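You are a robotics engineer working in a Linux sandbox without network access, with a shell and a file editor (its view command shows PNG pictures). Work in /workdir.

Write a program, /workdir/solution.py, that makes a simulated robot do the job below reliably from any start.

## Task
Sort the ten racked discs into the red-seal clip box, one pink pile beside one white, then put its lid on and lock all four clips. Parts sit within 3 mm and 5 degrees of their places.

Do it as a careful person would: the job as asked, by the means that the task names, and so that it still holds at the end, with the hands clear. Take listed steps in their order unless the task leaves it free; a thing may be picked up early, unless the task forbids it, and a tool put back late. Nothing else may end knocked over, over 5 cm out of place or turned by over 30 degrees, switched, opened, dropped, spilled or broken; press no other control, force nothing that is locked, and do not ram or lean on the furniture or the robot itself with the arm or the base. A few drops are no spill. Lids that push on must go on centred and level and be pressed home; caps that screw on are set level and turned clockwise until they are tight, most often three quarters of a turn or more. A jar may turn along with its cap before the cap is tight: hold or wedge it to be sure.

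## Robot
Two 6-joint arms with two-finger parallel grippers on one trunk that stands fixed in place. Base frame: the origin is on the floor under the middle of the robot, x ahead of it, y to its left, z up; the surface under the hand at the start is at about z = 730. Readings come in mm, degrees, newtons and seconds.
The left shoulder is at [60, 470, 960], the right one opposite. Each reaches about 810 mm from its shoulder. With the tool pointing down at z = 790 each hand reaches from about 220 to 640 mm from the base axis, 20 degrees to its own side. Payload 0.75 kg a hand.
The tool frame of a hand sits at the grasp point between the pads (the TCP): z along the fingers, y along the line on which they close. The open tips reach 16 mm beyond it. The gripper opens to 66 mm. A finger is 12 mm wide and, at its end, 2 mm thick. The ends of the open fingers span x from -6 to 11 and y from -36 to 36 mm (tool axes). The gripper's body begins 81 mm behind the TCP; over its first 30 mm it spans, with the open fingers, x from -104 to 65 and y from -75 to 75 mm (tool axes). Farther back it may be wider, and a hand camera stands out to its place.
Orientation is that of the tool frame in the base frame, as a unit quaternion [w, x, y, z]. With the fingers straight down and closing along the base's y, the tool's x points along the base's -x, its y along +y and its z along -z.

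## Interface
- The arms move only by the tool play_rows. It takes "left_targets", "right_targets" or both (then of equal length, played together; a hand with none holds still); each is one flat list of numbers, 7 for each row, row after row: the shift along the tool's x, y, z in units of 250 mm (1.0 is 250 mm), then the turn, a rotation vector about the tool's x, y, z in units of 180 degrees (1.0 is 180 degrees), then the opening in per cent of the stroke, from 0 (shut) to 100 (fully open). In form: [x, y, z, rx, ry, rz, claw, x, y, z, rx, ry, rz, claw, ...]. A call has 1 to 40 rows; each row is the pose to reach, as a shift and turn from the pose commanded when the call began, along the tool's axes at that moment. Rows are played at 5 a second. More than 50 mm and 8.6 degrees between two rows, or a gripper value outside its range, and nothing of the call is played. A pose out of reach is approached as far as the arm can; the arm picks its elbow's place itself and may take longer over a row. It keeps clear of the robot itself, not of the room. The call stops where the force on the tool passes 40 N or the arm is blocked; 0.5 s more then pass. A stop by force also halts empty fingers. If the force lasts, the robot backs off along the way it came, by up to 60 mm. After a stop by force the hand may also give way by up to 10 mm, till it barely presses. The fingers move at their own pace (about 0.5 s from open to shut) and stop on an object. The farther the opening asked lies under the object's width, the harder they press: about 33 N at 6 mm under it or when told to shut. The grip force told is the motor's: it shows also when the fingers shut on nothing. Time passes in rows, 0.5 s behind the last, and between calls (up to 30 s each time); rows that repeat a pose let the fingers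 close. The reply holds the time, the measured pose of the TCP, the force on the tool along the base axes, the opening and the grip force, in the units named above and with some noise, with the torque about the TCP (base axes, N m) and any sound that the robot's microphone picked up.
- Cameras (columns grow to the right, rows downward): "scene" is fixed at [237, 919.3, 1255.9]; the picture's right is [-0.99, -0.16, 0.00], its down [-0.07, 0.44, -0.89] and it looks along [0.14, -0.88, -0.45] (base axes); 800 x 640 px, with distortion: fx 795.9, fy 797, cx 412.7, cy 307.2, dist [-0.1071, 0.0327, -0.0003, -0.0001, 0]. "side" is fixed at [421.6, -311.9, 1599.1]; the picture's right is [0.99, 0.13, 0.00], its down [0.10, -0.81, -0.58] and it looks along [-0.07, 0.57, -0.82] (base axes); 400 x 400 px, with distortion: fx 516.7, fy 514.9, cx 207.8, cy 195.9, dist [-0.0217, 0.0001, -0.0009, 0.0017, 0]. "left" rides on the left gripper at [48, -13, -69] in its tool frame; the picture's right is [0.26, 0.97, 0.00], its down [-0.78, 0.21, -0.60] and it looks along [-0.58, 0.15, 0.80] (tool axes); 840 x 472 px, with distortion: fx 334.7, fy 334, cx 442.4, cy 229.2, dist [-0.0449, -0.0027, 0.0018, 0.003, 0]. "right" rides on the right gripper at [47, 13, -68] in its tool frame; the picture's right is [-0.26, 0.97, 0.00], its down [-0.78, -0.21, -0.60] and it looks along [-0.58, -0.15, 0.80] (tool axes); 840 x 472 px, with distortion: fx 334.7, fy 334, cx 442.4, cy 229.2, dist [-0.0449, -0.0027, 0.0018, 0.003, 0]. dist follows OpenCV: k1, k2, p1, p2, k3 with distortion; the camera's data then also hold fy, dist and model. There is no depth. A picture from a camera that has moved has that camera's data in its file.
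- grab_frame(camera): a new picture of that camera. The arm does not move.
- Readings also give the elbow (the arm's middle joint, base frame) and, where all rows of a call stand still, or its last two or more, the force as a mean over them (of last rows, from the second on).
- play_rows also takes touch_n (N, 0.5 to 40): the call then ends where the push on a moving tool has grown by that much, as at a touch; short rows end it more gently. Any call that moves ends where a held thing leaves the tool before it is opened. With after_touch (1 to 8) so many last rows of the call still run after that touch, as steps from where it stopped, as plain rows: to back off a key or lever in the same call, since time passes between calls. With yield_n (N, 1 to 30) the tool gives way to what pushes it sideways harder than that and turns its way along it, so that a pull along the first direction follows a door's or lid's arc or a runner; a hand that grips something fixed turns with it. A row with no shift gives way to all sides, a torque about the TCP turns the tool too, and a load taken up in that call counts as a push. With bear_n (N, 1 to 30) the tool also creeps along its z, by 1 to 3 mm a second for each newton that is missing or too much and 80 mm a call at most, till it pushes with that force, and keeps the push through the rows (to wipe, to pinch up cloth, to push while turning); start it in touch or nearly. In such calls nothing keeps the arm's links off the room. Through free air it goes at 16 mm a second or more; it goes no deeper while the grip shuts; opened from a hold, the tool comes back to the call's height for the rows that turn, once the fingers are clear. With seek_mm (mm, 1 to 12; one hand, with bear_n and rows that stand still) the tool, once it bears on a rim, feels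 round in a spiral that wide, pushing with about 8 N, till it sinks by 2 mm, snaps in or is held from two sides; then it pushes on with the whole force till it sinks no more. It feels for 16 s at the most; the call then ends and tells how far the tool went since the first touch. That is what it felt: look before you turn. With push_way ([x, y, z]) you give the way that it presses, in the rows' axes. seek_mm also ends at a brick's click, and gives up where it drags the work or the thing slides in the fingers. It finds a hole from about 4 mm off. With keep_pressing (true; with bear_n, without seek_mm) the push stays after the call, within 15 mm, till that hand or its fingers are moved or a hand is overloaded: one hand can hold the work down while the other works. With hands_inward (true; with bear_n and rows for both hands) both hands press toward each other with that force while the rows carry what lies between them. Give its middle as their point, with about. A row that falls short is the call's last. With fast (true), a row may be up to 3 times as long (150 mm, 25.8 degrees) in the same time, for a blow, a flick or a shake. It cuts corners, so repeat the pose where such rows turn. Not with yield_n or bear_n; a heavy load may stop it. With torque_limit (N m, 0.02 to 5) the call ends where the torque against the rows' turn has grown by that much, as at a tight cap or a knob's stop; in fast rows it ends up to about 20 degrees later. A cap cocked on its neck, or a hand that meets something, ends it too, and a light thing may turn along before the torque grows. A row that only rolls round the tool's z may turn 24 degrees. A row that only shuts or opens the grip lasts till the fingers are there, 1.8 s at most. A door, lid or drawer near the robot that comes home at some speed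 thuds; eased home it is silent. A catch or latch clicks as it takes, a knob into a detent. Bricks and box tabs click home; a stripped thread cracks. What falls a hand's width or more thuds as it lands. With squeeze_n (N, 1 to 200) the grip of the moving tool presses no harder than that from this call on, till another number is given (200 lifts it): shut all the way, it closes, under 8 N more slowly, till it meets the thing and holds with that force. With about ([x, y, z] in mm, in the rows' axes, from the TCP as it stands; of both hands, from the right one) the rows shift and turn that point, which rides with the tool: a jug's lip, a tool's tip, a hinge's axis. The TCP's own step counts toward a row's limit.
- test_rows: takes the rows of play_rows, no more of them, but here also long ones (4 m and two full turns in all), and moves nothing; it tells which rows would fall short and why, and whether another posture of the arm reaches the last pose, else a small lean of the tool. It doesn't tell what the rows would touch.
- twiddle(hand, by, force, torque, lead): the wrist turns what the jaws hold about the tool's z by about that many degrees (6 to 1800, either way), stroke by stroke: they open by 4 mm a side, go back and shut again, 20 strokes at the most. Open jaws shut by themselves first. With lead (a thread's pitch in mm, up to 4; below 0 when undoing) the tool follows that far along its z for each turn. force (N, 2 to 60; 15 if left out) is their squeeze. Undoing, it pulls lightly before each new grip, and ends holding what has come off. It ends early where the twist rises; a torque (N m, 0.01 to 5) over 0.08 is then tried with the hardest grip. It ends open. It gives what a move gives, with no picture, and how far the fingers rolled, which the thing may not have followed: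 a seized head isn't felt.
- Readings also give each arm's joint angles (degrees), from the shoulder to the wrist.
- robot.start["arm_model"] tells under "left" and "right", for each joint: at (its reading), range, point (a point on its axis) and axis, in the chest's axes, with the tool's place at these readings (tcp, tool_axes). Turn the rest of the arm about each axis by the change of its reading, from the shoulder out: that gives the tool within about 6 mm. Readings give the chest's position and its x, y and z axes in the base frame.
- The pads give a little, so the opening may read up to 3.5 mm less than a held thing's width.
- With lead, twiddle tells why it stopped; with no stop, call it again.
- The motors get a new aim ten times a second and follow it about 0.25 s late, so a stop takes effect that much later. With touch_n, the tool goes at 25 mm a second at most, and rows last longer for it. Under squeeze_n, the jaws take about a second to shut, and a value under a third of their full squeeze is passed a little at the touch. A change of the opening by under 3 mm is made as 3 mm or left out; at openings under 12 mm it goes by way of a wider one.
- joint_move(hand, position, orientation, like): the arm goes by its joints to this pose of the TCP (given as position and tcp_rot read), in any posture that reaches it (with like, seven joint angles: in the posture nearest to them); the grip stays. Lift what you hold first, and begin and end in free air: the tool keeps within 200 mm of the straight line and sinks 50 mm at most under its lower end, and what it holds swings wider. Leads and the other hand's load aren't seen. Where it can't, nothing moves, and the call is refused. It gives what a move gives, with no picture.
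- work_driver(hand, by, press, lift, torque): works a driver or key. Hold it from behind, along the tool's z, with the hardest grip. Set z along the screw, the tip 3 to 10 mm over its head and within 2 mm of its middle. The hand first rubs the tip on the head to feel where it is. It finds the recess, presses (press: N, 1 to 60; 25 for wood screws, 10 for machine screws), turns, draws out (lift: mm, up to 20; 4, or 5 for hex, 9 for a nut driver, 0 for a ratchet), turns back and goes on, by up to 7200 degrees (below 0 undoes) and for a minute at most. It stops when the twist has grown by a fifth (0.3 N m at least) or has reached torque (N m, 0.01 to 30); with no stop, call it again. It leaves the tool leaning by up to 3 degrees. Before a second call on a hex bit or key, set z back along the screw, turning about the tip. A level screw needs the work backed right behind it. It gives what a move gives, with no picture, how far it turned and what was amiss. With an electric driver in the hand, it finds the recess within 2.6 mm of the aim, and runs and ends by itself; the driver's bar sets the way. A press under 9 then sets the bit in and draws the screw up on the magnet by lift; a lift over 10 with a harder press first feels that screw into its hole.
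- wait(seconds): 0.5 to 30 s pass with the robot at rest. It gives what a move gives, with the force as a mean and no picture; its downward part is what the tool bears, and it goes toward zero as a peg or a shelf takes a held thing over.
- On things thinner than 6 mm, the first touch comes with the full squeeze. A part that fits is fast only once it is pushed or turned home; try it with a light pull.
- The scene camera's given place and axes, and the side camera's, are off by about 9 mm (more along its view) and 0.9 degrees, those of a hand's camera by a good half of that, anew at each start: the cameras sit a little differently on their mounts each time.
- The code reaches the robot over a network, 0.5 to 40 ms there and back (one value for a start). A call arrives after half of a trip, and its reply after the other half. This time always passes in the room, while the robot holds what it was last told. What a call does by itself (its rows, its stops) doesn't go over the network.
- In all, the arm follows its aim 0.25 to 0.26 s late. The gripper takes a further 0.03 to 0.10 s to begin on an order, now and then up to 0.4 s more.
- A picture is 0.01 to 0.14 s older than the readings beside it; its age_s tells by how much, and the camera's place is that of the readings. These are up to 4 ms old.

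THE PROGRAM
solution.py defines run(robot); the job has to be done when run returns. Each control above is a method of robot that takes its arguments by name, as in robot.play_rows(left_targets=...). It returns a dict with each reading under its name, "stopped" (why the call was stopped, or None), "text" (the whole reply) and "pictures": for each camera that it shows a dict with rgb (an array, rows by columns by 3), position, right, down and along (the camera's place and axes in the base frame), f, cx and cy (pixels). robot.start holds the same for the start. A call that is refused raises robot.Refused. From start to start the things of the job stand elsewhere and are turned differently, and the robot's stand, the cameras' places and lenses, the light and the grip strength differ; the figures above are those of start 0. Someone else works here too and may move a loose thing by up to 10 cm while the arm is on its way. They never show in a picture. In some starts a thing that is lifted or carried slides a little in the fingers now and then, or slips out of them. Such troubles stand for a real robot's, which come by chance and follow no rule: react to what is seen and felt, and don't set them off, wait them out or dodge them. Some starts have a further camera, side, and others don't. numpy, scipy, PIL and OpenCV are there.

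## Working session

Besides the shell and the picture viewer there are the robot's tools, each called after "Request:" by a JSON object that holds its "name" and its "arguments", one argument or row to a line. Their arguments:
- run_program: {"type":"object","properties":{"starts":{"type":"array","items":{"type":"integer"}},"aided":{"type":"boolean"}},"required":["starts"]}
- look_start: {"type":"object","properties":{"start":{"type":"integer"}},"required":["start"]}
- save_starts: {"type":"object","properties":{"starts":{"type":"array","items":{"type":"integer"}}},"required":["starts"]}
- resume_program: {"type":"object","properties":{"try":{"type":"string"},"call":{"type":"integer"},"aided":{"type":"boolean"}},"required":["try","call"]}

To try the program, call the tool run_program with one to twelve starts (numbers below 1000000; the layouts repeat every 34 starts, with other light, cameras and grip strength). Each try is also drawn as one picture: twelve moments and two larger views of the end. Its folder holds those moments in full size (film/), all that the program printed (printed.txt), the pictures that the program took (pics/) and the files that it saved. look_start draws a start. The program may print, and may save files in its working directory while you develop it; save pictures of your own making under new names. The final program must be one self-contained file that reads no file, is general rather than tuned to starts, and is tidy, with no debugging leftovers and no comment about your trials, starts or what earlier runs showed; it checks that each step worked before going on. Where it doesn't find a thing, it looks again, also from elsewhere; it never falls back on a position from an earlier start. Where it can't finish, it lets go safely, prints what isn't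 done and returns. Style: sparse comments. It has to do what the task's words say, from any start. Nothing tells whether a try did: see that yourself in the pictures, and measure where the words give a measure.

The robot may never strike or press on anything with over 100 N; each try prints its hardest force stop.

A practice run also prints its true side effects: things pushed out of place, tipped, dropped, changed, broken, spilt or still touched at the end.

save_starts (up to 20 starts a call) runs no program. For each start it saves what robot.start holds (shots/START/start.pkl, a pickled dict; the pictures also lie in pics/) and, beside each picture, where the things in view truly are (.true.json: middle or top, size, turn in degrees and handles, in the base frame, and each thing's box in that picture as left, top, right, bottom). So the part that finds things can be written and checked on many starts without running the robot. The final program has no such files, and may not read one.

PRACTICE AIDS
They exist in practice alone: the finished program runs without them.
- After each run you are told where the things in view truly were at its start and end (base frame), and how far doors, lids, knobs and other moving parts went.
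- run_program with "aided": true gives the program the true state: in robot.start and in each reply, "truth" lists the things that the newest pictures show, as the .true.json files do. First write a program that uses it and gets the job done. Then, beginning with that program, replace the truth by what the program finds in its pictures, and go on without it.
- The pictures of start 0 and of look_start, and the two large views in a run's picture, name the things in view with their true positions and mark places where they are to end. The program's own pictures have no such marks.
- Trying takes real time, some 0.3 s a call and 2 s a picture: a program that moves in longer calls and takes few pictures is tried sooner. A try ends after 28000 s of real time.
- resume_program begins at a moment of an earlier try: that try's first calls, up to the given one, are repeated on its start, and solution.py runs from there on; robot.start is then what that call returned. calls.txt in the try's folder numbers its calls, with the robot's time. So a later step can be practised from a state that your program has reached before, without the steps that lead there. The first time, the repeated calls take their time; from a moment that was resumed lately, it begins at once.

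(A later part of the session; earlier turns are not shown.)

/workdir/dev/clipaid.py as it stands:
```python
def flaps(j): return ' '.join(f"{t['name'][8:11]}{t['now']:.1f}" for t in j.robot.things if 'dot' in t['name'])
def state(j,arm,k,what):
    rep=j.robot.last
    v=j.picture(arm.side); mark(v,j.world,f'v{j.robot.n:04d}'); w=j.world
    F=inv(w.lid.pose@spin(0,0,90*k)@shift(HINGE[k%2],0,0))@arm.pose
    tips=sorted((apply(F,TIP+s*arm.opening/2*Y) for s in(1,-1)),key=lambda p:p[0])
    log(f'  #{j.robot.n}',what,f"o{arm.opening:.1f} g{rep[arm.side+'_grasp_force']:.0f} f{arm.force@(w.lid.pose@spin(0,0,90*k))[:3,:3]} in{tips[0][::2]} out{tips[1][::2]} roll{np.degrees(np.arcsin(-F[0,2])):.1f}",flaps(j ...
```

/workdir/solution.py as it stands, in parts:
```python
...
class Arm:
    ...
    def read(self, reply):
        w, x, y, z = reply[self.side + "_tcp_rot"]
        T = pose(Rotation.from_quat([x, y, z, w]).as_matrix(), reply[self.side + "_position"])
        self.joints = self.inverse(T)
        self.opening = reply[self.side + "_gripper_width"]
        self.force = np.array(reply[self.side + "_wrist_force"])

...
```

```bash
cd /workdir; ls dev/src; wc -l dev/src/*.py; cat dev/mk.sh; cat dev/src/60_job.py
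```

```text
00_head.py
10_vision.py
20_arm.py
30_world.py
40_plan.py
50_robot.py
60_job.py
  119 dev/src/00_head.py
  309 dev/src/10_vision.py
  131 dev/src/20_arm.py
  359 dev/src/30_world.py
  159 dev/src/40_plan.py
  158 dev/src/50_robot.py
  816 dev/src/60_job.py
 2051 total
#!/bin/bash
cd /workdir; cat dev/src/*.py dev/aid.py dev/clipaid.py dev/$1.py > solution.py


# ------------------------------------------------------------------- grips

BITE = 18.0
PICKING, LOOSE, LOWERING, PINCHING = 20.0, 9.0, 28.0, 26.0
FLAP_ARC = ((12, -12), (9.5, -14), (7, -15.5), (5, -16.5), (3, -17.5), (1, -18))
LEANING = np.array([2.2, 1.2, 0.8, 2.0, 0.01, 1.5])
CLIP_TRIES = 4
SURVEY = (("left", 430, 230), ("left", 440, 60), ("left", 360, 20), ("left", 360, 200),
          ("right", 430, -70), ("right", 400, 50))
SLIDES = sorted(grid((-37, -30, -22, -12, -5, 0, 5, 12, 22, 30, 37), (-18, 0, 18), (0,)), key=norm)[1:]
PICKS = list(itertools.product((0, 180), range(-70, 71, 10)))
CORNERS = grid((-1, 1), (-1, 1))
PILE_END = {"pink": 0, "white": 180}


def disc_grip(D, flip, lean):
    return D @ spin(0, 0, flip) @ spin(0, lean, 0) @ up(DISC_R - BITE) @ DOWN @ shift(*-TIP)


def leaning(pile, way, tilt):
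    """The frame at the top of a disc that stands on the pile's edge, by the end wall if way is 0.

    Its z runs down the disc, and its y out of the upper face.
    """
    return pile @ spin(0, 0, way) @ shift(DISC_R - 0.8, 0, 0) @ spin(0, -tilt, 0) @ up(2 * DISC_R) @ spin(0, 0, -90) @ DOWN


def disc_release(pile, height, way, tilt, flip):
    return leaning(pile @ shift(-1.5 - 0.15 * height, 0, height), way, tilt) @ up(DISC_R - 2.5) @ spin(0, 0, flip)


def blade(end, side, lean, flip, out, height):
    """The pose, in the box's frame, of a disc that stands on edge beside a pile."""
    foot = shift(end * (PILE_X - 2), side * (DISC_R + DISC_T / 2 + 0.9 + out), BOX_FLOOR + 0.3 + height)
    return foot @ spin(4 * side, 0, 0) @ up(DISC_R) @ spin(0, lean, 0) @ spin(0, 0, flip) @ DOWN


def letting_down(pile, slope, way, tilt, flip, opening=LOWERING, bite=8):
    """The tool's pose at which the disc's top rests on the lower finger at this slope."""
    top = pose(leaning(pile, way, tilt)[:3, :3], leaning(pile, way, 90 - slope)[:3, 3])
    return top @ shift(0, opening / 2 + 1, bite) @ spin(0, 0, flip) @ shift(*-TIP)


def lid_grip(end, side, flip, lean):
    """A pinch across a corner of the lid's ridge, in the lid's frame, with the outer finger the lower."""
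    corner = level(72.8 * end, 45.3 * side, 4.8 * abs(np.sin(np.radians(lean))) - 2.0, np.degrees(np.arctan2(side, end)))
    return corner @ spin(0, 7, 0) @ spin(0, 0, flip) @ DOWN @ spin(0, lean, 0) @ shift(*-TIP)


def perched(corner):
    """The lid just over the box and a little short of its seat, so that this corner falls outside the flange."""
    return shift(*2 * corner, 6) @ spin(-0.8 * corner[1], 0.6 * corner[0], 0)


def shoving(corner, flip, roll, lean, depth):
    """The pose, in the lid's frame, at which the shut fingers have pushed a corner inward by this depth."""
    touch = level(*corner * (LID - 4.3), -2.5, np.degrees(np.arctan2(corner[1], corner[0])))
    return touch @ shift(4.5 - depth, 0, 0) @ spin(0, roll, 0) @ spin(0, 0, flip) @ DOWN @ spin(0, lean, 0) @ shift(*-TIP)


def straddle(k, outer, inner, along, flip, lean):
    """The tool's pose in the lid's frame, and its opening, with one tip on the lid and one on flap k.

    The tips' places are measured outward from the flap's hinge.
    """
    out, down = outer[0] - inner, -2 - outer[1]
    middle = shift(HINGE[k % 2] + inner + out / 2, along, -2 - down / 2)
    roll = spin(0, np.degrees(np.arctan2(down, out)), 0) @ up(4.8 * abs(np.sin(np.radians(lean))))
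    tool = spin(0, 0, flip) @ DOWN @ spin(0, lean, 0) @ shift(*-TIP)
    return spin(0, 0, 90 * k) @ middle @ roll @ tool, np.hypot(out, down)


# --------------------------------------------------------------------- job

class Job(Body):
    """The job as a series of steps, each chosen from the state that the last one left."""

    def __init__(self, robot):
        super().__init__(robot)
        self.uncalibrated = list(self.arms.values())
        self.counts = {"pink": 0, "white": 0}
        self.astray = []
        self.open_clips = {0, 1, 2, 3}
        self.tries = [0] * 4
        self.squared = self.lid_laid = self.lid_on = self.inspected = False
        self.last = self.arms["left"]

    def next_step(self):
        world = self.world
        if self.uncalibrated:
            return self.calibrate
        if self.lost:
            return self.survey
        if isinstance(world.disc.parent, Arm):
            return self.lay_disc
        if world.racked:
            return self.next_disc
        if isinstance(world.lid.parent, Arm):
            return self.lay_lid
        if not self.lid_on:
            return self.seat_lid if self.lid_laid or self.snaps else self.pick_lid
        if any(self.tries[k] < CLIP_TRIES for k in self.open_clips):
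            return self.lock_clip
        return None if self.inspected else self.inspect

    def progress(self):
        return sum(self.counts.values()) + self.lid_on - len(self.open_clips)

    def work(self):
        best, idle, troubles = self.progress(), 0, 0
        while self.next_step() and idle < 24 and troubles < 9:
            try:
                self.next_step()()
            except Trouble as trouble:
                print("Trying again:", trouble)
                troubles += 1
                self.withdraw()
            idle += 1
            if self.progress() > best:
                best, idle, troubles = self.progress(), 0, 0
            for arm in self.arms.values():
                arm.whim = 3.0 * troubles
        self.finish()

    def finish(self):
        for arm in sorted(self.arms.values(), key=lambda arm: not self.held(arm)):
            for step in (self.set_down, self.park):
                with contextlib.suppress(Trouble):
                    step(arm)
        missing = 2 * len(SLOTS) - sum(self.counts.values())
        if missing:
            print(f"Not done: {missing} of the discs are not on their piles.")
        for colour in self.astray:
            print(f"Perhaps not done: the {colour} pile was not seen lying in its place.")
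        if not self.lid_on:
            print("Not done: the lid is not on the box.")
        if self.open_clips:
            print(f"Not done: {len(self.open_clips)} of the clips are not locked.")

    def set_down(self, arm):
        """Lowers what the hand still holds to a free spot on the table and lets it go."""
        held, options = self.held(arm), []
        if not held:
            return
        for x, y, yaw, flip in grid(range(260, 561, 60), range(-300, 481, 60), range(0, 360, 90), (0, 180)):
            spot = level(x, y, TABLE, yaw)
            T = (spot @ up(10) if held.kind == "lid" else disc_release(spot, 2, 0, 40, flip)) @ inv(held.local)
            options.append((0, [T, up(70) @ T], T))
        best = choose(arm, self.room(arm), options, PINCHING, need=1, ample=2)
        if not best:
            raise Trouble("there is no free spot on the table")
        self.travel(arm, up(70) @ best[1])
        self.straight(arm, best[1], step=6)
        self.grip(arm, PINCHING)
        self.world.place(held, held.pose)
        self.rise(arm, 70)

    def withdraw(self):
        world = self.world
        for arm in self.arms.values():
            if arm.pose[2, 3] < 950:
                with contextlib.suppress(Trouble):
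                    self.rise(arm, 50, step=10)
        if not isinstance(world.disc.parent, Arm):
            world.drop_disc()

    # Finding things

    def calibrate(self):
        """Finds how a hand's camera sits, from its own fingers against the wall."""
        arm = self.uncalibrated[0]
        best = 0, arm.given_mount
        for y, tilt, roll in ((300, 35, 0), (200, 45, 30), (380, 25, -30)):
            self.go(arm, shift(380, y * np.sign(arm.shoulder[1]), 1050) @ DOWN @ spin(0, -tilt, 0) @ spin(0, 0, roll))
            shots = []
            for opening in (22, 44, 66):
                self.grip(arm, opening, 4)
                shots.append((View(arm.side, self.robot.grab_frame(camera=arm.side)["pictures"][arm.side]), arm.opening))
            mount, share = fit_mount(shots, arm.given_mount)
            best = max(best, (share, mount), key=lambda fit: fit[0])
            if share > 0.92:
                break
        self.world.place(self.world.cameras[arm.side], best[1], parent=arm)
        self.uncalibrated.remove(arm)

    def look(self, arm):
        """Takes a picture, and seeks what is no longer in its place. Returns the things seen."""
        world, view = self.world, self.picture(arm.side)
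        held = self.held(arm)
        if held:
            world.doubt(held, 0.03 * SLIDING[held.kind])
        seen = world.update(view)
        if held is world.lid and held not in seen and world.follow_slide(view, held):
            seen.append(held)
        if held is world.disc and world.box in seen:
            self.watch_disc()
        for thing in (world.lid, *world.racks, world.box):
            if thing.parent is None and thing.tracked:
                if thing not in seen and self.seek(view, thing):
                    seen.append(thing)
                thing.misses = 0 if thing in seen else thing.misses + (thing.visible >= 40)
        world.read_colours(view, seen)
        self.view = view
        return seen

    def watch_disc(self):
        """The hand sees its disc edge on, so it takes the scene camera to show a slide in the fingers."""
        world, T = self.world, self.world.disc.pose
        if abs(unit(world.cameras["scene"].pose[:3, 3] - T[:3, 3]) @ T[:3, 1]) > 0.25:
            view = self.picture("scene")
            if len(world.update(view, world.loose)) >= 2:
                world.follow_slide(view, world.disc)

    def seek(self, view, thing):
        """Looks for a thing near its last place and, in a survey, all over the table."""
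        world = self.world
        if thing.local is None:
            return (thing is world.lid or world.lid.local is not None) and world.find(view, thing)
        if self.lost and thing is world.lid and not self.lid_on and world.block_pose is not None:
            found = world.find(view, thing, heights=TABLE + np.array([LID_ON_TABLE, LID_ON_BLOCK, LID_ON_BOX]))
            if found and thing.height > TABLE + BOX[2]:
                self.cover_box(thing.pose)
            return found
        if (thing.visible >= 50 or self.lost) and world.find(view, thing, thing.pose):
            return True
        return self.lost and thing.misses >= 2 and world.find(view, thing)

    def viewpoint(self, arm, target, distance, R, opening, tried=()):
        """A free pose, turned about as by R, from which the hand's camera looks down on the target."""
        world, options = self.world, []
        aside = -0.6 * np.sign(world.lid.local[1, 3]) if world.lid.parent is arm else 0
        for tilt, yaw in itertools.product(grid(*[(-30, -15, 0, 15, 30)] * 2, (0,)), range(0, 360, 30)):
            T = sighting(turn(tilt) @ turn(yaw * Z) @ R, world.cameras[arm.side].local, target, distance, aside)
            slant = np.degrees(np.arccos(np.clip(-T[2, 2], -1, 1)))
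            cost = norm(tilt) / 10 + min(yaw, 360 - yaw) / 10 + max(slant - 15, 0) / 4
            options.append((cost + 15 * sum(gap(T, old)[1] < 45 for old in tried), [T], T))
        best = choose(arm, self.room(arm), options, max(arm.opening, opening or 0), need=8, ample=20)

    def survey(self):
        """Looks over the whole table with both hands."""
        world, seen = self.world, set()
        wanted = {world.box, world.lid, *(disc.rack for disc in world.racked)}
        for distance, yaw in ((420, 0), (360, 30), (450, -30)):
            for side, x, y in SURVEY:
                arm = self.arms[side]
                opening = None if self.held(arm) else STROKE
                T = self.viewpoint(arm, (x, y, TABLE), distance, turn(yaw * Z) @ DOWN[:3, :3], opening)
                if T is not None:
                    self.travel(arm, T, opening)
                    now = self.look(arm)
                    seen.update(now)
                    if world.block_pose is None and world.lid in now:
                        world.find_wall(self.view)
            if all(thing in seen and thing.misses < 2 for thing in wanted if thing.parent is None and thing.tracked):
                break
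        else:
            raise Trouble("not everything was found on the table")
        self.lost = False
        if world.block_pose is None:
            world.block_pose = world.lid.pose @ up(-LID_ON_BLOCK)
            if not world.wall_score:
                world.place(world.wall, shift(world.lid.pose[0, 3] + 75, 0, TABLE))

    def sight(self, arm, thing, R, opening=None):
        """Looks at a thing from above with the tool turned about as by R; if need be, from other places."""
        tried = []
        for distance in (220, 290, 360, 260):
            target = thing.pose[:3, 3] + (BOX[2] if thing is self.world.box else 0) * Z
            T = self.viewpoint(arm, target, distance, R, opening, tried)
            if T is not None:
                tried.append(T)
                self.travel(arm, T, opening)
                seen = self.look(arm)
                if thing in seen and thing.count >= 35:
                    return seen
        self.lost = True
        raise Trouble(f"the {thing.kind} is not where it was")

    def arrive(self, arm, goal, thing, opening=None, sign=None):
        """Travels to goal(), over a thing, and makes sure that the thing, or a sign of it, is still there."""
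        aimed = goal()
        self.travel(arm, aimed, opening)
        if (sign or thing) not in self.look(arm):
            self.sight(arm, thing, aimed[:3, :3])
            if gap(aimed, goal())[0] < 15:
                self.travel(arm, goal())
                self.look(arm)
        if gap(aimed, goal())[0] >= 15:
            raise Trouble(f"the {thing.kind} has moved")

    def approach(self, arm, goal, heights, wanted=()):
        """Comes down to goal(0) in stages, and corrects the aim from a picture at each."""
        for height in heights:
            self.straight(arm, goal(height), step=10)
            self.nudge(arm, goal(height), within=1.2, tries=2)
            aimed, seen = goal(height), self.look(arm)
            count, visible = (sum(thing.count for thing in wanted), sum(thing.visible for thing in wanted))
            if not set(wanted) & set(seen) and count < 0.8 * visible:
                raise Trouble(f"the {wanted[0].kind} was lost from sight")
            if gap(aimed, goal(height))[0] > 8:
                raise Trouble("the aim has shifted")
        self.nudge(arm, goal(heights[-1]))

    # Making room

    def best_arm(self, room, options, opening, thing):
        """The arm that is best placed for one of the options, and that option's plan."""
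< truncated lines 329-529 >
...C_T / 2) @ spin(90, 0, 0)
        self.grip(arm, LOOSE, 2)
        self.counts[colour] += 1
        world.place(world.disc, inv(world.box.pose) @ leaning(pile, way, 90 - slopes[-1]) @ up(DISC_R), LEANING, world.box)
        with contextlib.suppress(Trouble):
            # The fingers open wide only once they are away from the end wall.
            self.straight(arm, letting_down(pile, slopes[0], way, tilt, flip, LOOSE, 14) @ aside, step=6, rest=0)
            self.straight(arm, *[letting_down(pile, slope, way, tilt, flip) @ aside for slope in slopes[1:]],
                          step=6, opening=LOWERING)
            self.steer_disc(arm, pile @ spin(0, 0, way))
        world.drop_disc()
        world.place(world.piles[colour], top, (3, 0.2, 3, 0.2, 0.01, 0.2), world.box)
        back = arm.pose @ up(-14)
        self.straight(arm, back, step=5, rest=0)
        self.straight(arm, lifted(arm, back, 60, 0.15 * arm.stretched), step=20)
        self.check_piles(arm, R)

    def square_pile(self, arm, end, side):
        """With the last disc as a blade, pushes back in line whatever juts out from one side of a pile."""
        world = self.world

        def at(plan, out, height):
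            return world.box.pose @ blade(end, side, *plan, out, height) @ inv(world.disc.local)

        options = [(abs(plan[0]) / 5, [at(plan, 4, 70), at(plan, 4, 2), at(plan, 0, 0)], plan)
                   for plan in itertools.product(range(-30, 31, 10), (0, 180))]
        best = choose(arm, Room(world), options, 2, need=1.5, ample=4)
        if not best:
            return

        def goal(height=70):
            return at(best[1], 4, height)

        self.arrive(arm, goal, world.box)
        self.approach(arm, goal, (20, 2), [world.box, *world.piles.values()])
        self.straight(arm, at(best[1], 1.5, 0.5), step=2, rest=2)
        self.nudge(arm, at(best[1], 0, 0), within=0.4, tries=2)
        self.straight(arm, goal(3), step=3, rest=0)
        self.straight(arm, goal(), step=14)
        for pile in world.piles.values():
            world.doubt(pile, (1, 0, 1, 0, 0, 0))

    def check_piles(self, arm, R):
        """Looks into the box, from several sides if need be, and notes the piles that are not in their places."""
        world = self.world
        self.astray = [colour for colour, count in self.counts.items() if count]
        for yaw in (0, 50, -50):
            self.sight(arm, world.box, turn(yaw * Z) @ R, STROKE)
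            self.astray = [c for c in self.astray if world.piles[c].count < 10 or world.piles[c].share < 0.35]
            if not self.astray:
                return

    def steer_disc(self, arm, pile):
        """Rolls a disc that leans on the finger along the end wall, till it is over the middle of its pile."""
        world = self.world
        pile = inv(world.box.pose) @ pile
        for _ in range(3):
            if arm.stretched or world.disc not in self.look(arm):
                return
            frame = world.box.pose @ pile
            disc, finger = ((inv(frame) @ T)[1, 3] for T in (world.disc.pose, arm.pose @ shift(*TIP)))
            move = np.clip(-2 * disc, 2 * (disc - finger - 6), 2 * (disc - finger + 6))
            if abs(disc) < 0.7 or move * disc > -0.5:
                return
            self.straight(arm, shift(*move * frame[:3, 1]) @ arm.pose, step=2, rest=2)
            world.place(world.disc, shift(*move / 2 * pile[:3, 1]) @ world.disc.local, 0.6 * LEANING, world.box)

    # Lid

    def lid_seat(self, half_turn):
        return self.world.box.pose @ spin(0, 0, half_turn) @ up(LID_ON_BOX)

    def lid_heights(self):
        """How far each of the lid's corners lies above its seat."""
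        return apply(self.world.lid.pose, np.c_[CORNERS * (LID - 5), np.zeros(4)])[:, 2] - TABLE - LID_ON_BOX

    def plan_seating(self, arm, room, held):
        corner, options = np.sign(apply(inv(held), TIP)[:2]), []
        for half_turn in (0, 180):
            T = self.lid_seat(half_turn) @ perched(corner) @ inv(held)
            options.append((0, [T, up(45) @ T], (half_turn, corner)))
        return choose(arm, room, options, PINCHING)

    def plan_lid(self, arm):
        world, options = self.world, []
        rooms = Room(world, [world.lid, world.box]), Room(world, [world.lid])
        for plan in itertools.product((1, -1), (1, -1), (90, -90), range(-30, 31, 10)):
            grip = lid_grip(*plan)
            cost = abs(plan[3]) / 3 + 8 * (inv(grip)[1, 3] * arm.given_mount[1, 3] > 0)
            G = world.lid.pose @ grip
            pick = choose(arm, rooms[int(world.lid.height < TABLE + BOX[2])], [(cost, [G, up(50) @ G], 0)], PINCHING)
            lay = pick and self.plan_seating(arm, rooms[0], inv(grip))
            if lay:
                options.append((pick[0] + lay[0], arm, plan))
        return options

    def pick_lid(self):
        world = self.world
        options = [option for arm in self.arms.values() for option in self.plan_lid(arm)]
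        if not options:
            raise Trouble("no arm reaches both the lid and the box")
        _, arm, plan = min(options, key=lambda option: option[0])
        self.last = arm

        def goal(height=50):
            return up(height) @ world.lid.pose @ lid_grip(*plan)

        self.arrive(arm, goal, world.lid, PINCHING)
        self.approach(arm, goal, (24, 9), [world.lid])
        for height in (5, 2, 0):
            self.nudge(arm, goal(height), within=0.3, tries=1)
        self.send(arm, [arm.command] * 6, [23, 20, 17, 0, 0, 0])
        if self.snaps or not 8 < arm.opening < 20:
            self.grip(arm, PINCHING)
            raise Trouble("the lid has snapped on" if self.snaps else "the fingers missed the lid's ridge")
        if world.lid.height == TABLE + LID_ON_BLOCK:
            world.block_pose = world.lid.pose @ up(-LID_ON_BLOCK)
        self.lid_slides(arm)
        world.box.tracked = True
        self.rise(arm, 15, step=4, rest=0)
        self.rise(arm, 40, step=10, rest=2)
        self.look(arm)

    def lid_slides(self, arm):
        """The lid is in the fingers, and may have turned about the pinch."""
        world = self.world
        local = inv(arm.pose) @ world.lid.pose
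        world.place(world.lid, local, (0.3,) * 6, arm)
        A = adjoint(shift(*-TIP) @ local)
        world.cover[world.block[world.lid], world.block[world.lid]] += A @ np.diag(np.square((1.5, 0.8, 0.6, 4, 4, 3))) @ A.T

    def lay_lid(self):
        world = self.world
        arm = world.lid.parent
        best = self.plan_seating(arm, Room(world, [world.box]), world.lid.local)
        if not best:
            raise Trouble("the box is out of the arm's reach")
        half_turn, corner = best[1]

        def goal(height):
            return up(height) @ self.lid_seat(half_turn) @ perched(corner) @ inv(world.lid.local)

        before = world.box.pose
        for yaw in (0, 40, -40, 80):
            seen = self.sight(arm, world.box, turn(yaw * Z) @ goal(0)[:3, :3])
            if world.lid in seen and world.lid.share > 0.85:
                break
            world.doubt(world.lid, 0.5 * SLIDING["lid"])
        if gap(before, world.box.pose)[0] > 10:
            raise Trouble("the box has moved")
        self.travel(arm, goal(40))
        self.look(arm)
        world.update(self.picture("scene"), world.loose)
        self.approach(arm, goal, (12,))
        with contextlib.suppress(Trouble):
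            for height in (4, 0):
                self.nudge(arm, goal(height), within=0.4, tries=1)
        self.grip(arm, PINCHING - 2)
        self.cover_box(self.lid_seat(half_turn) @ shift(*2 * corner, 1))
        self.rise(arm, 40, step=8)

    def cover_box(self, T):
        """Notes that the lid lies on the box at about this pose, and hides it."""
        world = self.world
        self.lid_laid = True
        world.place(world.lid, T, (3, 3, 3, 2, 2, 2))
        world.doubt(world.box, 4 * RESTING)
        world.lid.height = TABLE + LID_ON_BOX
        for thing in (world.box, *world.piles.values()):
            thing.tracked = False

    def seat_lid(self):
        """Shoves the lid on till it lies low and level, and presses it till it snaps home."""
        world = self.world
        for attempt in range(5):
            for yaw in (0, 60):
                self.sight(self.last, world.lid, turn(yaw * Z) @ self.last.pose[:3, :3], STROKE)
            misfit = abs(self.lid_heights()).max()
            if self.snaps or misfit > 14 or attempt == 4:
                break
            try:
                if attempt % 2 and misfit < 2.4:
                    self.press_on(world.lid, 0 * Z)
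                else:
                    self.shove_lid()
            except Trouble as trouble:
                print("Trying again:", trouble)
                self.withdraw()
            world.doubt(world.lid, (3, 3, 2, 1, 1, 2))
        self.lid_laid = self.lid_on = misfit < (7 if self.snaps else 1)
        if not self.lid_on:
            self.snaps = 0
            raise Trouble("the lid is not seated")
        self.cover_box(world.lid.pose)
        world.place(world.lid, self.lid_level(), RESTING)
        world.place(world.box, up(-LID_ON_BOX), parent=world.lid)

    def lid_level(self):
        T = self.world.lid.pose
        return level(*T[:2, 3], TABLE + LID_ON_BOX, heading(T))

    def shove_lid(self):
        """A lid that rests on the flange hangs beside it at its lowest corner; pushed from there, it drops all round."""
        world, heights, options = self.world, self.lid_heights(), []
        for i, *plan in itertools.product(np.argsort(heights)[:2], (90, -90), (0, 15, 30), range(-30, 31, 15)):
            first, last = (self.lid_level() @ shoving(CORNERS[i], *plan, depth) for depth in (-4, 6))
            cost = 15 * (heights[i] - heights.min()) + abs(plan[1] - 15) / 8 + abs(plan[2]) / 8
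            options.append((cost, [up(45) @ first, first, last], (CORNERS[i], *plan)))
        arm, plan = self.best_arm(Room(world, [world.lid, world.box]), options, 0, world.lid)

        def goal(height=45, depth=-4):
            return up(height) @ self.lid_level() @ shoving(*plan, depth)

        self.arrive(arm, goal, world.lid, 0)
        self.approach(arm, goal, (14,), [world.lid])
        self.straight(arm, goal(0), step=5)
        self.straight(arm, goal(0, 6), step=2, rest=2)
        self.straight(arm, goal(3, 1), step=5, rest=0)
        self.rise(arm, 45, step=12)
        world.lid.local = world.lid.local @ shift(*-3 * plan[0], 0)

    # Clips

    def plan_clips(self):
        """Ways to lock the open clips, as (cost, arm, clip, plan). Only a first try may come close to the robot's base."""
        world, choices = self.world, []
        L, (roomy, tight) = world.lid.pose, (Room(world, [world.lid, world.box], pressing=p) for p in (True, False))
        for arm, k in itertools.product(self.arms.values(), (k for k in self.open_clips if self.tries[k] < CLIP_TRIES)):
            spread, options = FLAP_HALF[k % 2] - 22, []
            for plan in itertools.product((-48, -38), (0, -spread, spread), (90, -90), range(-40, 41, 10)):
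                first, last = (straddle(k, outer, *plan)[0] for outer in (FLAP_ARC[0], FLAP_ARC[-1]))
                cost = (48 + plan[0]) / 10 + abs(plan[1]) / 8 + abs(plan[3]) / 5
                options.append((cost, [L @ last @ up(-45), L @ last, L @ first, up(45) @ L @ first], plan))
            for cost, room in ((20 * self.tries[k], roomy), (20, tight))[:1 if self.tries[k] else 2]:
                if best := choose(arm, room, options, (50, 50, 62, 62)):
                    choices.append((best[0] + cost + 4 * (arm is not self.last), arm, k, best[1]))
                    break
        return choices

    def squeeze_flap(self, arm, k, plan):
        """One finger holds the lid down while the other folds the flap and squeezes it. Returns whether it clicked.

        The tips come on and off the lid briskly: while they merely graze it, the box may jump under the piles.
        """
        L, clicks = self.world.lid.pose, self.clicks
        outward = (L @ spin(0, 0, 90 * k))[:3, 0]

        def stage(outer, inner, press, height=0):
            grip, width = straddle(k, outer, inner, *plan[1:])
            return arm.bearing(up(height) @ L @ grip, -press * (Z + (12 - outer[0]) / 90 * outward)), width

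        stages = [stage(FLAP_ARC[0], plan[0], press, height) for press, height in ((0, 16), (0, 7), (14, 0), (18, 0))]
        commands, widths = zip(*stages, *(stage(outer, plan[0], 20) for outer in FLAP_ARC[1:]))
        with contextlib.suppress(Trouble):
            self.push(arm, commands + commands[-1:] * 2, [*widths, *widths[-1] - np.array([3, 6])])
            for depth, press in ((20, 22), (21.5, 24), (22.5, 25)):
                if self.clicks == clicks:
                    inner = 2 - np.sqrt(max(arm.opening, 32) ** 2 - (depth - 2) ** 2)
                    command = stage((2, -depth), inner, press)[0]
                    self.push(arm, [(arm.command + command) / 2] + [command] * 2, [arm.opening - 6.5] * 3)
        with contextlib.suppress(Trouble):
            self.push(arm, [arm.command], [max(arm.opening - 1.2, arm.asked)])
        return self.clicks > clicks

    def lock_clip(self):
        world, choices = self.world, self.plan_clips()
        if not choices:
            return self.press_on(world.lid, self.least_move(world.lid, self.plan_clips))
        _, arm, k, plan = min(choices, key=lambda choice: choice[0])
        self.last = arm
        grip, width = straddle(k, FLAP_ARC[0], *plan)

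        def goal(height=45):
            return up(height) @ world.lid.pose @ grip

        self.arrive(arm, goal, world.lid, width)
        self.approach(arm, goal, (24,), [world.lid])
        self.tries[k] += 1
        self.inspected = False
        world.doubt(world.lid, 4 * RESTING)
        if self.squeeze_flap(arm, k, plan):
            self.open_clips.remove(k)
        self.lift_off(arm, [arm.pose @ up(-back) for back in (10, 25, 45)])
        self.look(arm)
        if k in self.open_clips:
            raise Trouble("a clip did not click")

    def inspect(self):
        """Looks down on the box to see that no flap has sprung open again."""
        world, arm, hazes = self.world, self.last, {k: [] for k in range(4)}
        for yaw in (0, 60, -60, 120, -120):
            self.sight(arm, world.lid, turn(yaw * Z) @ DOWN[:3, :3], STROKE)
            for k, seen in hazes.items():
                haze = flap_haze(self.view, world.lid.pose, k, world.wall.pose)
                seen += [] if haze is None else [haze]
            if min(map(len, hazes.values())) >= 2:
                break
        for k, seen in hazes.items():
            if sum(haze > 0.18 for haze in seen) >= max(2, len(seen) / 2):
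                self.open_clips.add(k)
                self.tries[k] = max(self.tries[k], CLIP_TRIES - 2)
        self.inspected = True


def run(robot):
    Job(robot).work()
```

```bash
cd /workdir; sed -n 325,532p dev/src/60_job.py; cat dev/aid.py | head -150
```

```text
            thing.local = shift(*needed) @ start
            helps = allowed and reachable()
            thing.local = start
            if helps:
                return move
        raise Trouble(f"no arm reaches far enough at the {thing.kind}")

    def check_move(self, arm, thing, move):
        """Sees how far a thing has gone that the hand was to move."""
        start = thing.pose
        self.world.place(thing, shift(*move) @ start, 6 * RESTING)
        self.sight(arm, thing, arm.pose[:3, :3])
        thing.slid += thing.pose[:3, 3] - start[:3, 3]

    def drag(self, arm, disc, plan):
        """Draws a rack along by one of its discs, to where the others are within reach."""
        world, rack = self.world, disc.rack
        move = self.least_move(rack, lambda: self.plan_pick(arm, Room(world), disc, [plan]) and self.within_reach(rack))
        self.reach_disc(arm, disc, plan)
        with contextlib.suppress(Trouble):
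            self.grip(arm, 0, 4)
            self.straight(arm, shift(*move + Z) @ arm.pose, step=3, rest=2)
        self.grip(arm, PICKING)
        world.drop_disc()
        self.rise(arm, 55, step=9)
        self.check_move(arm, rack, move)

    def press_on(self, thing, move):
        """Presses both fingertips on top of a thing, and slides it over the table by this move."""
        world = self.world
        spots = [(0, 0, -2)] if thing is world.lid else [(0, y, RACK[2]) for y in (-18, 18, -54, 54)]
        grips = [level(*spot, yaw) @ DOWN @ shift(*-TIP) for spot in spots for yaw in range(0, 360, 30)]
        options = [(0, [thing.pose @ G, shift(*move) @ thing.pose @ G, up(45) @ thing.pose @ G], G) for G in grips]
        room = Room(world, [world.lid, world.box] if thing is world.lid else [thing])
        arm, grip = self.best_arm(room, options, 40, thing)
        self.arrive(arm, lambda: up(45) @ thing.pose @ grip, thing, 40)
        self.straight(arm, up(24) @ thing.pose @ grip, step=8)
        stages = [(height * Z, 0 * Z) for height in (16, 7)] + [(0 * Z, -14 * Z)]
        stages += [(share * move, -14 * Z + 5.5 * unit(move)) for share in np.linspace(0, 1, 3 + int(norm(move) / 5))]
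        commands = [arm.bearing(shift(*way) @ thing.pose @ grip, force) for way, force in stages]
        self.push(arm, commands, [40] * len(commands))
        self.lift_off(arm, [up(height) @ arm.pose for height in (10, 25, 50)])
        self.check_move(arm, thing, move)

    # Discs

    def pile_frame(self, colour):
        """The frame on top of a pile, with x toward its end of the box."""
        return spin(0, 0, PILE_END[colour]) @ shift(PILE_X, 0, BOX_FLOOR + DISC_PITCH * self.counts[colour])

    def plan_pick(self, arm, room, disc, plans=PICKS):
        options, seated, drawn = [], disc.drawn(0), up(45) @ disc.drawn(30)
        for plan in plans:
            G = disc_grip(seated, *plan)
            options.append((abs(plan[1]) / 15 + max(abs(plan[1]) - 40, 0) / 6, [G, up(75) @ G, disc_grip(drawn, *plan)], plan))
        return choose(arm, room, options, PICKING, need=3)

    def plan_lay(self, arm, colour, held):
        pile, options = self.world.box.pose @ self.pile_frame(colour), []
        for plan in itertools.product((0, -15, 15, -30, 30), range(0, 41, 8), (0, 180)):
            poses = [disc_release(pile, h, *plan) @ inv(held) for h in (75, 0)]
            poses += [letting_down(pile, slope, *plan) for slope in (63 - plan[1], 16)]
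            options.append((abs(plan[0]) / 3 + abs(plan[1] - 26) / 6, poses, plan))
        return choose(arm, Room(self.world), options, (2, 6, LOWERING, LOWERING), need=2, ample=7)

    def plan_discs(self):
        """The best way to each racked disc that is within reach, as (cost, arm, disc, plan), the easiest first."""
        world, choices, room = self.world, [], Room(self.world)
        lays = {(arm, colour): self.plan_lay(arm, colour, shift(*TIP + (DISC_R - BITE) * Z))
                for arm in self.arms.values() for colour in self.counts}
        for disc in world.racked:
            ways = []
            for arm in self.arms.values():
                pick, lay = self.plan_pick(arm, room, disc), lays[arm, disc.colour]
                if pick:
                    # Piles that grow together keep each other at their ends of the box.
                    cost = pick[0] + (lay[0] if lay else 30) + 4 * (arm is not self.last) + 6 * self.counts[disc.colour]
                    ways.append((cost, arm, disc, pick[1]))
            choices += sorted(ways, key=lambda way: way[0])[:1]
        return sorted(choices, key=lambda choice: choice[0])

    def within_reach(self, rack):
        room = Room(self.world)
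        return all(any(self.plan_pick(arm, room, disc) for arm in self.arms.values())
                   for disc in self.world.racked if disc.rack is rack)

    def take_disc(self, arm):
        self.grip(arm, 0, 4)
        centre = (inv(arm.pose) @ self.world.disc.pose)[:3, 3] * (1, 0, 1)
        self.world.place(self.world.disc, shift(*centre), (1.5, 0.4, 1.0, 0.6, 0.01, 0.6), arm)

    def reach_disc(self, arm, disc, plan):
        """Brings the open fingers to either side of a racked disc."""
        world = self.world
        self.last, world.current = arm, disc
        world.place(world.disc, disc.seat, (1.5, 1, 0.5, 1.5, 0.01, 0.8), disc.rack)

        def goal(height=75):
            tip = apply(disc_grip(world.disc.pose, *plan), TIP) + height * Z
            return pose(disc_grip(disc.drawn(0), *plan)[:3, :3], tip) @ shift(*-TIP)

        self.arrive(arm, goal, disc.rack, PICKING, world.disc)
        self.approach(arm, goal, (28, 0), [world.disc, disc.rack])

    def next_disc(self):
        """Picks the easiest disc, but keeps one in each rack till last, to draw the rack along by if need be."""
        racked, choices = self.world.racked, [choice[1:] for choice in self.plan_discs()]
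        for i, (arm, disc, plan) in enumerate(choices):
            spare = any(other.rack is disc.rack for _, other, _ in choices[:i])
            if spare or sum(other.rack is disc.rack for other in racked) == 1:
                return self.pick_disc(arm, disc, plan)
        if choices:
            return self.drag(*choices[0])
        rack = racked[0].rack
        return self.press_on(rack, self.least_move(rack, lambda: self.within_reach(rack)))

    def pick_disc(self, arm, disc, plan):
        world = self.world
        self.reach_disc(arm, disc, plan)
        self.take_disc(arm)
        world.racked.remove(disc)
        hold = inv(disc.drawn(0)) @ arm.pose
        self.straight(arm, *[disc.drawn(height) @ hold for height in (5, 10, 15, 21, 30)], step=10, rest=0)
        self.rise(arm, 45, step=20, rest=2)
        if world.disc not in self.look(arm) and arm.opening < 0.1:
            world.racked.append(disc)
            world.drop_disc()
            raise Trouble("the fingers came up empty")

    def hand_over(self, giver):
        """Passes the disc to the other hand, in the air between the two."""
        world, choices = self.world, []
        taker = next(arm for arm in self.arms.values() if arm is not giver)
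        sign, room = np.sign(giver.shoulder[1]), Room(world)
        held = shift(*world.disc.local[:3, 3])
        for y, yaw in itertools.product((-40, 0, 40), (-15, 0, 15)):
            centre = level(360, y, 930, 90 + yaw)
            gives = [(0, [T], T) for T in (centre @ spin(0, 60 * sign, 0) @ spin(0, 0, flip) @ DOWN @ inv(held)
                                           for flip in (0, 180))]
            takes = [(0, [G, G @ up(-70)], G) for G in (disc_grip(centre, 0, -60 * sign),
                                                        disc_grip(centre, 180, 60 * sign))]
            give, take = choose(giver, room, gives, 26), choose(taker, room, takes, 30)
            if give and take:
                choices.append((give[0] + take[0], give[1], take[1]))
        if not choices:
            raise Trouble("the hands cannot meet")
        _, give, take = min(choices, key=lambda choice: choice[0])
        grip = inv(give @ world.disc.local) @ take
        self.travel(giver, give)
        self.look(giver)

        def goal(back):
            return world.disc.pose @ grip @ up(-back)

        self.go(taker, goal(70), 30)
        self.look(taker)
        self.approach(taker, goal, (30, 0), [world.disc])
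        self.take_disc(taker)
        self.grip(giver, 26)
        self.straight(giver, giver.pose @ up(-60), step=12)
        self.look(taker)

    def lay_disc(self):
        world = self.world
        arm, colour = world.disc.parent, world.current.colour
        best = self.plan_lay(arm, colour, world.disc.local)
        if not best:
            return self.hand_over(arm)
        if not world.racked and not self.squared:
            self.squared = True
            for side, end in ((1, 1), (1, -1), (-1, -1), (-1, 1)):
                self.square_pile(arm, end, side)
            return

        def goal(height=75):
            return disc_release(world.box.pose @ self.pile_frame(colour), height, *best[1]) @ inv(world.disc.local)

        self.arrive(arm, goal, world.box)
        if world.current.colour != colour:
            return
        self.approach(arm, goal, (20, 0), [world.box, *world.piles.values()])
        R, (way, tilt, flip) = arm.pose[:3, :3], best[1]
        pile = world.box.pose @ self.pile_frame(colour)
        aside = shift(np.clip(TIP[0] - world.disc.local[0, 3], -4, 4), 0, 0)
        rise = DISC_PITCH * (max(self.counts.values()) - self.counts[colour])
        slopes = np.linspace(74 - tilt, np.degrees(np.arcsin((13 + rise) / (2 * DISC_R))), 6)
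        top = self.pile_frame(colour) @ up(DISC_T / 2) @ spin(90, 0, 0)
        self.grip(arm, LOOSE, 2)
        self.counts[colour] += 1
        world.place(world.disc, inv(world.box.pose) @ leaning(pile, way, 90 - slopes[-1]) @ up(DISC_R), LEANING, world.box)
        with contextlib.suppress(Trouble):
            # The fingers open wide only once they are away from the end wall.
            self.straight(arm, letting_down(pile, slopes[0], way, tilt, flip, LOOSE, 14) @ aside, step=6, rest=0)
            self.straight(arm, *[letting_down(pile, slope, way, tilt, flip) @ aside for slope in slopes[1:]],
                          step=6, opening=LOWERING)
            self.steer_disc(arm, pile @ spin(0, 0, way))
        world.drop_disc()
        world.place(world.piles[colour], top, (3, 0.2, 3, 0.2, 0.01, 0.2), world.box)
        back = arm.pose @ up(-14)
        self.straight(arm, back, step=5, rest=0)
        self.straight(arm, lifted(arm, back, 60, 0.15 * arm.stretched), step=20)
        self.check_piles(arm, R)

    def square_pile(self, arm, end, side):
        """With the last disc as a blade, pushes back in line whatever juts out from one side of a pile."""
        world = self.world

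        def at(plan, out, height):


import re,pickle,time,sys,types,os,traceback
np.set_printoptions(precision=1,suppress=True,linewidth=200)
_m=types.ModuleType('sol'); sys.modules['sol']=_m
def _register():
    for _n,_c in list(globals().items()):
        if isinstance(_c,type) and _c.__module__ in(__name__,'sol','builtins') and _n in('Arm','World','Thing','Disc','Job','Dbg','E','View','Trouble'):
            _c.__module__='sol'; setattr(_m,_n,_c)
_log=open('log.txt','w',buffering=1)
def log(*a): print(*a,file=_log)
def truth(rep):
    t=rep.get('truth',[]); return t['things'] if isinstance(t,dict) else t
class Proxy:
    def __init__(s,r,n=0): s._r=r; s.n=n; s.t=0; s.pic=0; s.reply=r.start; s.things=[]; s.known={re.sub(r'[-\d.]+','',l)[:25] for l in r.start['text'].split('\n')}
    def __getattr__(s,k):
        a=getattr(s._r,k)
        if k in('start','Refused'): return a
        def call(*x,**kw):
            s.n+=1; rep=a(*x,**kw); s.reply=rep; s.t=rep.get("time_s",s.t)
            if k=='grab_frame': s.things=truth(rep); s.pic+=1
            extra=[l[:200] for l in rep['text'].split('\n') if 'heard' in l or 'out of reach' in l or re.sub(r'[-\d.]+','',l)[:25] not in s.known]
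            s.known|={re.sub(r'[-\d.]+','',l)[:25] for l in extra}
            if extra or rep['stopped']: log(f'   #{s.n}',k,rep['stopped'],extra)
            return rep
        return call
def mark(view,world,name,seen=()):
    im=(255*(np.clip(view.rgb[:,:,::-1],0,255)/255.)**.7).astype(np.uint8).copy()
    for t in world.things:
        if t.local is None or not t.tracked: continue
        uv=view.pixels(apply(t.pose,world.outline(view,t).points))
        for p in uv[view.shows(uv)] if len(uv) else ():
            if abs(p).max()<2000: cv2.circle(im,(int(p[0]*16),int(p[1]*16)),12,(0,255,0) if t in seen else (0,0,255),-1,cv2.LINE_AA,4)
    cv2.imwrite(name+'.jpg',im,[1,88])
def terr(T,t): return np.r_[T[:2,3]-t['centre'][:2],(heading(T)-t['yaw']+90)%180-90]
class Done(Exception): pass
class Dbg(Job):
    def lid_heights(s):
        m=super().lid_heights(); w=s.world; tr={t['name']:t for t in s.robot.things}; B,L=tr.get('red-seal clip box'),tr.get('red-seal lid'); o=''
        if B and L:
            T=level(*B['centre'],B['yaw']); T=T@spin(0,0,180) if T[:,0]@w.lid.pose[:,0]<0 else T
            o=f"true off{apply(inv(T),L['centre'])-(0,0,32)} yaw{(L['yaw']-B['yaw']+90)%180-90} T{L['tilt']} box{B['centre'][:2]} {B['yaw']}"
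        if sys._getframe(1).f_code.co_name=='seat_lid': log('  misfit',np.round(abs(m).max(),1),m,o)
        return m
    def shove_lid(s): log('  shove'); super().shove_lid()
    def press_on(s,*a): log('  press'); super().press_on(*a)
    def picture(s,name):
        v=super().picture(name); w=s.world
        if name=='scene' and isinstance(w.lid.parent,Arm):
            L=[t for t in s.robot.things if t['name']=='red-seal lid']; B=[t for t in s.robot.things if t['name']=='red-seal clip box']
            def rel():
                if not(L and B): return ''
                return f"err{w.lid.pose[:3,3]-w.box.pose[:3,3]-(np.subtract(L[0]['centre'],B[0]['centre'])+(0,0,31.6))} yaw{(heading(w.lid.pose)-heading(w.box.pose)-L[0]['yaw']+B[0]['yaw']+90)%180-90:.1f} tilt{np.degrees(np.arccos(w.lid.pose[2,2])):.1f} T{L[0]['tilt']}"
            a=rel(); up_=w.update
            def upd(*x):
                del w.update; r=up_(*x); log('  SCENE',a,'->',rel(),w.lid.count,w.lid.visible,w.lid in r); mark(v,w,f'w{s.robot.n:04d}',r); return r
            w.update=upd
        return v
    most=7; stop_at=None
    def names(s):
        w=s.world; return {w.racks[0]:'r0',w.racks[1]:'r1',w.box:'box',w.lid:'lid',w.disc:'disc',w.piles['pink']:'P',w.piles['white']:'W',w.wall:'wall'}
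    def save(s,name):
        r=s.robot; s.robot=None; v=s.__dict__.pop('view',None); s.pic=r.pic; s.truth=r.things; _register(); pickle.dump(s,open(name+'.pkl','wb')); s.robot=r; s.view=v
    def look(s,arm,*a,**k):
        s.save(f'l{s.robot.n+1:04d}')
        s.ln=s.robot.n+1; b=arm.pose; t=time.process_time(); seen=super().look(arm,*a,**k); t=time.process_time()-t; s.report(arm,b,seen,t); return seen
    def watch_disc(s):
        w=s.world; n=s.robot.n+1; th=s.robot.things; b=w.disc.local.copy(); pic=Job.picture; vs=[]
        def p(name): vs.append(pic(s,name)); return vs[-1]
        s.picture=p; super().watch_disc(); del s.picture
        if not vs: return
        mark(vs[0],w,f'w{n:04d}',[t for t in w.things if t.share>.55]); s.robot.things=th
        log(f'  scene#{n}',' '.join(f'{s.names()[x]}:{x.count}/{x.visible}' for x in [*w.loose,w.disc]),'slide',w.disc.local[:3,3]-b[:3,3])
    def report(s,arm,b,seen,t):
        w=s.world; n=s.ln; mark(s.view,w,f'v{n:04d}',seen); N=s.names()
        o=f'  #{n} {arm.side[0]} t{t:.1f} o{arm.opening:.1f} corr{arm.pose[:3,3]-b[:3,3]} '+' '.join(f"{'' if x in seen else '!'}{N[x]}:{x.count}/{x.visible}" for x in w.things if x.local is not None and x.tracked and (x.visible>=10 or x in seen))
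        for x,nm in((w.box,'red-seal clip box'),(w.lid,'red-seal lid')):
            for tr in s.robot.things:
                if tr['name']==nm and x.local is not None and x in seen: o+=f' E{N[x]}{terr(x.pose,tr)}'
        if isinstance(w.disc.parent,Arm): o+=f' held{untwist(w.disc.local)[:4]}'
        B=s.true_box()
        if isinstance(w.disc.parent,Arm) and B is not None and norm(w.disc.pose[:2,3]-B[:2,3])<100:
            e=(inv(w.box.pose)@w.disc.pose)[:3,3]; ds=[apply(inv(B),t['centre']) for t in s.robot.things if t['name']=='greeting disc']
            if ds: o+=f' inbox{e} err{e-min(ds,key=lambda d:norm(d-e))}'
        if w.disc.parent is w.box and B is not None:
            e=w.disc.local[:3,3]; ds=[(apply(inv(B),t['centre']),t['tilt']) for t in s.robot.things if t['name']=='greeting disc' and 3<t['tilt']<177 and t['centre'][2]<765]
            o+=f' LEAN{e} slope{np.degrees(np.arccos(abs(w.disc.pose[2,1]))):.0f} finger{apply(inv(w.box.pose)@arm.pose,TIP)[1]:.1f} true'+' '.join(f'{p}T{t}' for p,t in ds)
        if isinstance(w.lid.parent,Arm): o+=f' heldlid{w.lid.local[:3,3]} tilt{np.degrees(w.lid.pose[2,:2])}'
        log(o)
    def next_step(s):
        f=super().next_step()
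        if f is None: return None
        if f.__name__==s.stop_at: s.save(f's{s.robot.n:04d}'); log('stop',s.robot.n); raise Done()
        def step():
            r=s.robot; s.save(f's{r.n:04d}')
            w=s.world
            log(f'== #{r.n} {f.__name__} t={r.t:.0f} wall={w.wall.pose[0,3]:.0f},{w.wall.pose[1,3]:.0f},{heading(w.wall.pose):.1f},s{w.wall_score:.0f}',' '.join(f'{d.red/max(d.weight,1):.2f}' for d in w.racked+[w.current]*bool(w.current)))
            try: f()
            except Trouble as e:
                log('TROUBLE',e); s.nt=getattr(s,'nt',0)+1
                if s.nt>=s.most: raise Done()
                raise
            s.after(f.__name__)
        return step
    def true_box(s):
        B=[t for t in s.robot.things if t['name']=='red-seal clip box']
        if not B or s.world.box.local is None: return None
        B=level(*B[0]['centre'][:2],TABLE,B[0]['yaw'])
        return B@spin(0,0,180) if B[:,0]@s.world.box.pose[:,0]<0 else B
    def plan_lay(s,arm,colour,held):
        b=super().plan_lay(arm,colour,held)
        if s.world.disc.parent is arm: log('  plan',colour,b)
        return b
    def square_pile(s,arm,end,side):
        n=s.robot.n; log('  square',end,side); super().square_pile(arm,end,side)
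        if s.robot.n==n: log('  SKIPPED')
    def after(s,name):
        w=s.world; B=s.true_box()
        if name=='lay_disc' and B is not None:
            ds=[(apply(inv(B),t['centre']),t['tilt']) for t in s.robot.things if t['name']=='greeting disc']
            log('  true piles',' '.join(f'{p}'+('' if t in(0,180) else f'T{t}') for p,t in sorted(ds,key=lambda d:(d[0][0]>0,d[0][2])) if abs(p[0])<75 and abs(p[1])<50))
        if name=='lay_disc': log('  est piles',[p.local[:2,3] for p in w.piles.values() if p.local is not None],'ASTRAY'*len(s.astray))
def revive(robot,path):
    _register(); j=pickle.load(open(path,'rb')); j.robot=Proxy(robot,int(path[-8:-4])); return j
def guarded(f):
    try: f()
    except Done: pass
    except Exception: log(traceback.format_exc()); print(traceback.format_exc()[-900:])
```

```bash
cd /workdir; dev/mk.sh full; python3 -c "import ast;ast.parse(open('solution.py').read())"; cat dev/full.py; ls runs | tail -12
```

```text
def run(robot):
    guarded(Dbg(Proxy(robot)).work)
087_start150
088_start114
088_start128
088_start150
089_start109
089_start114
089_start128
089_start131
089_start132
089_start147
089_start87
089_start96
```

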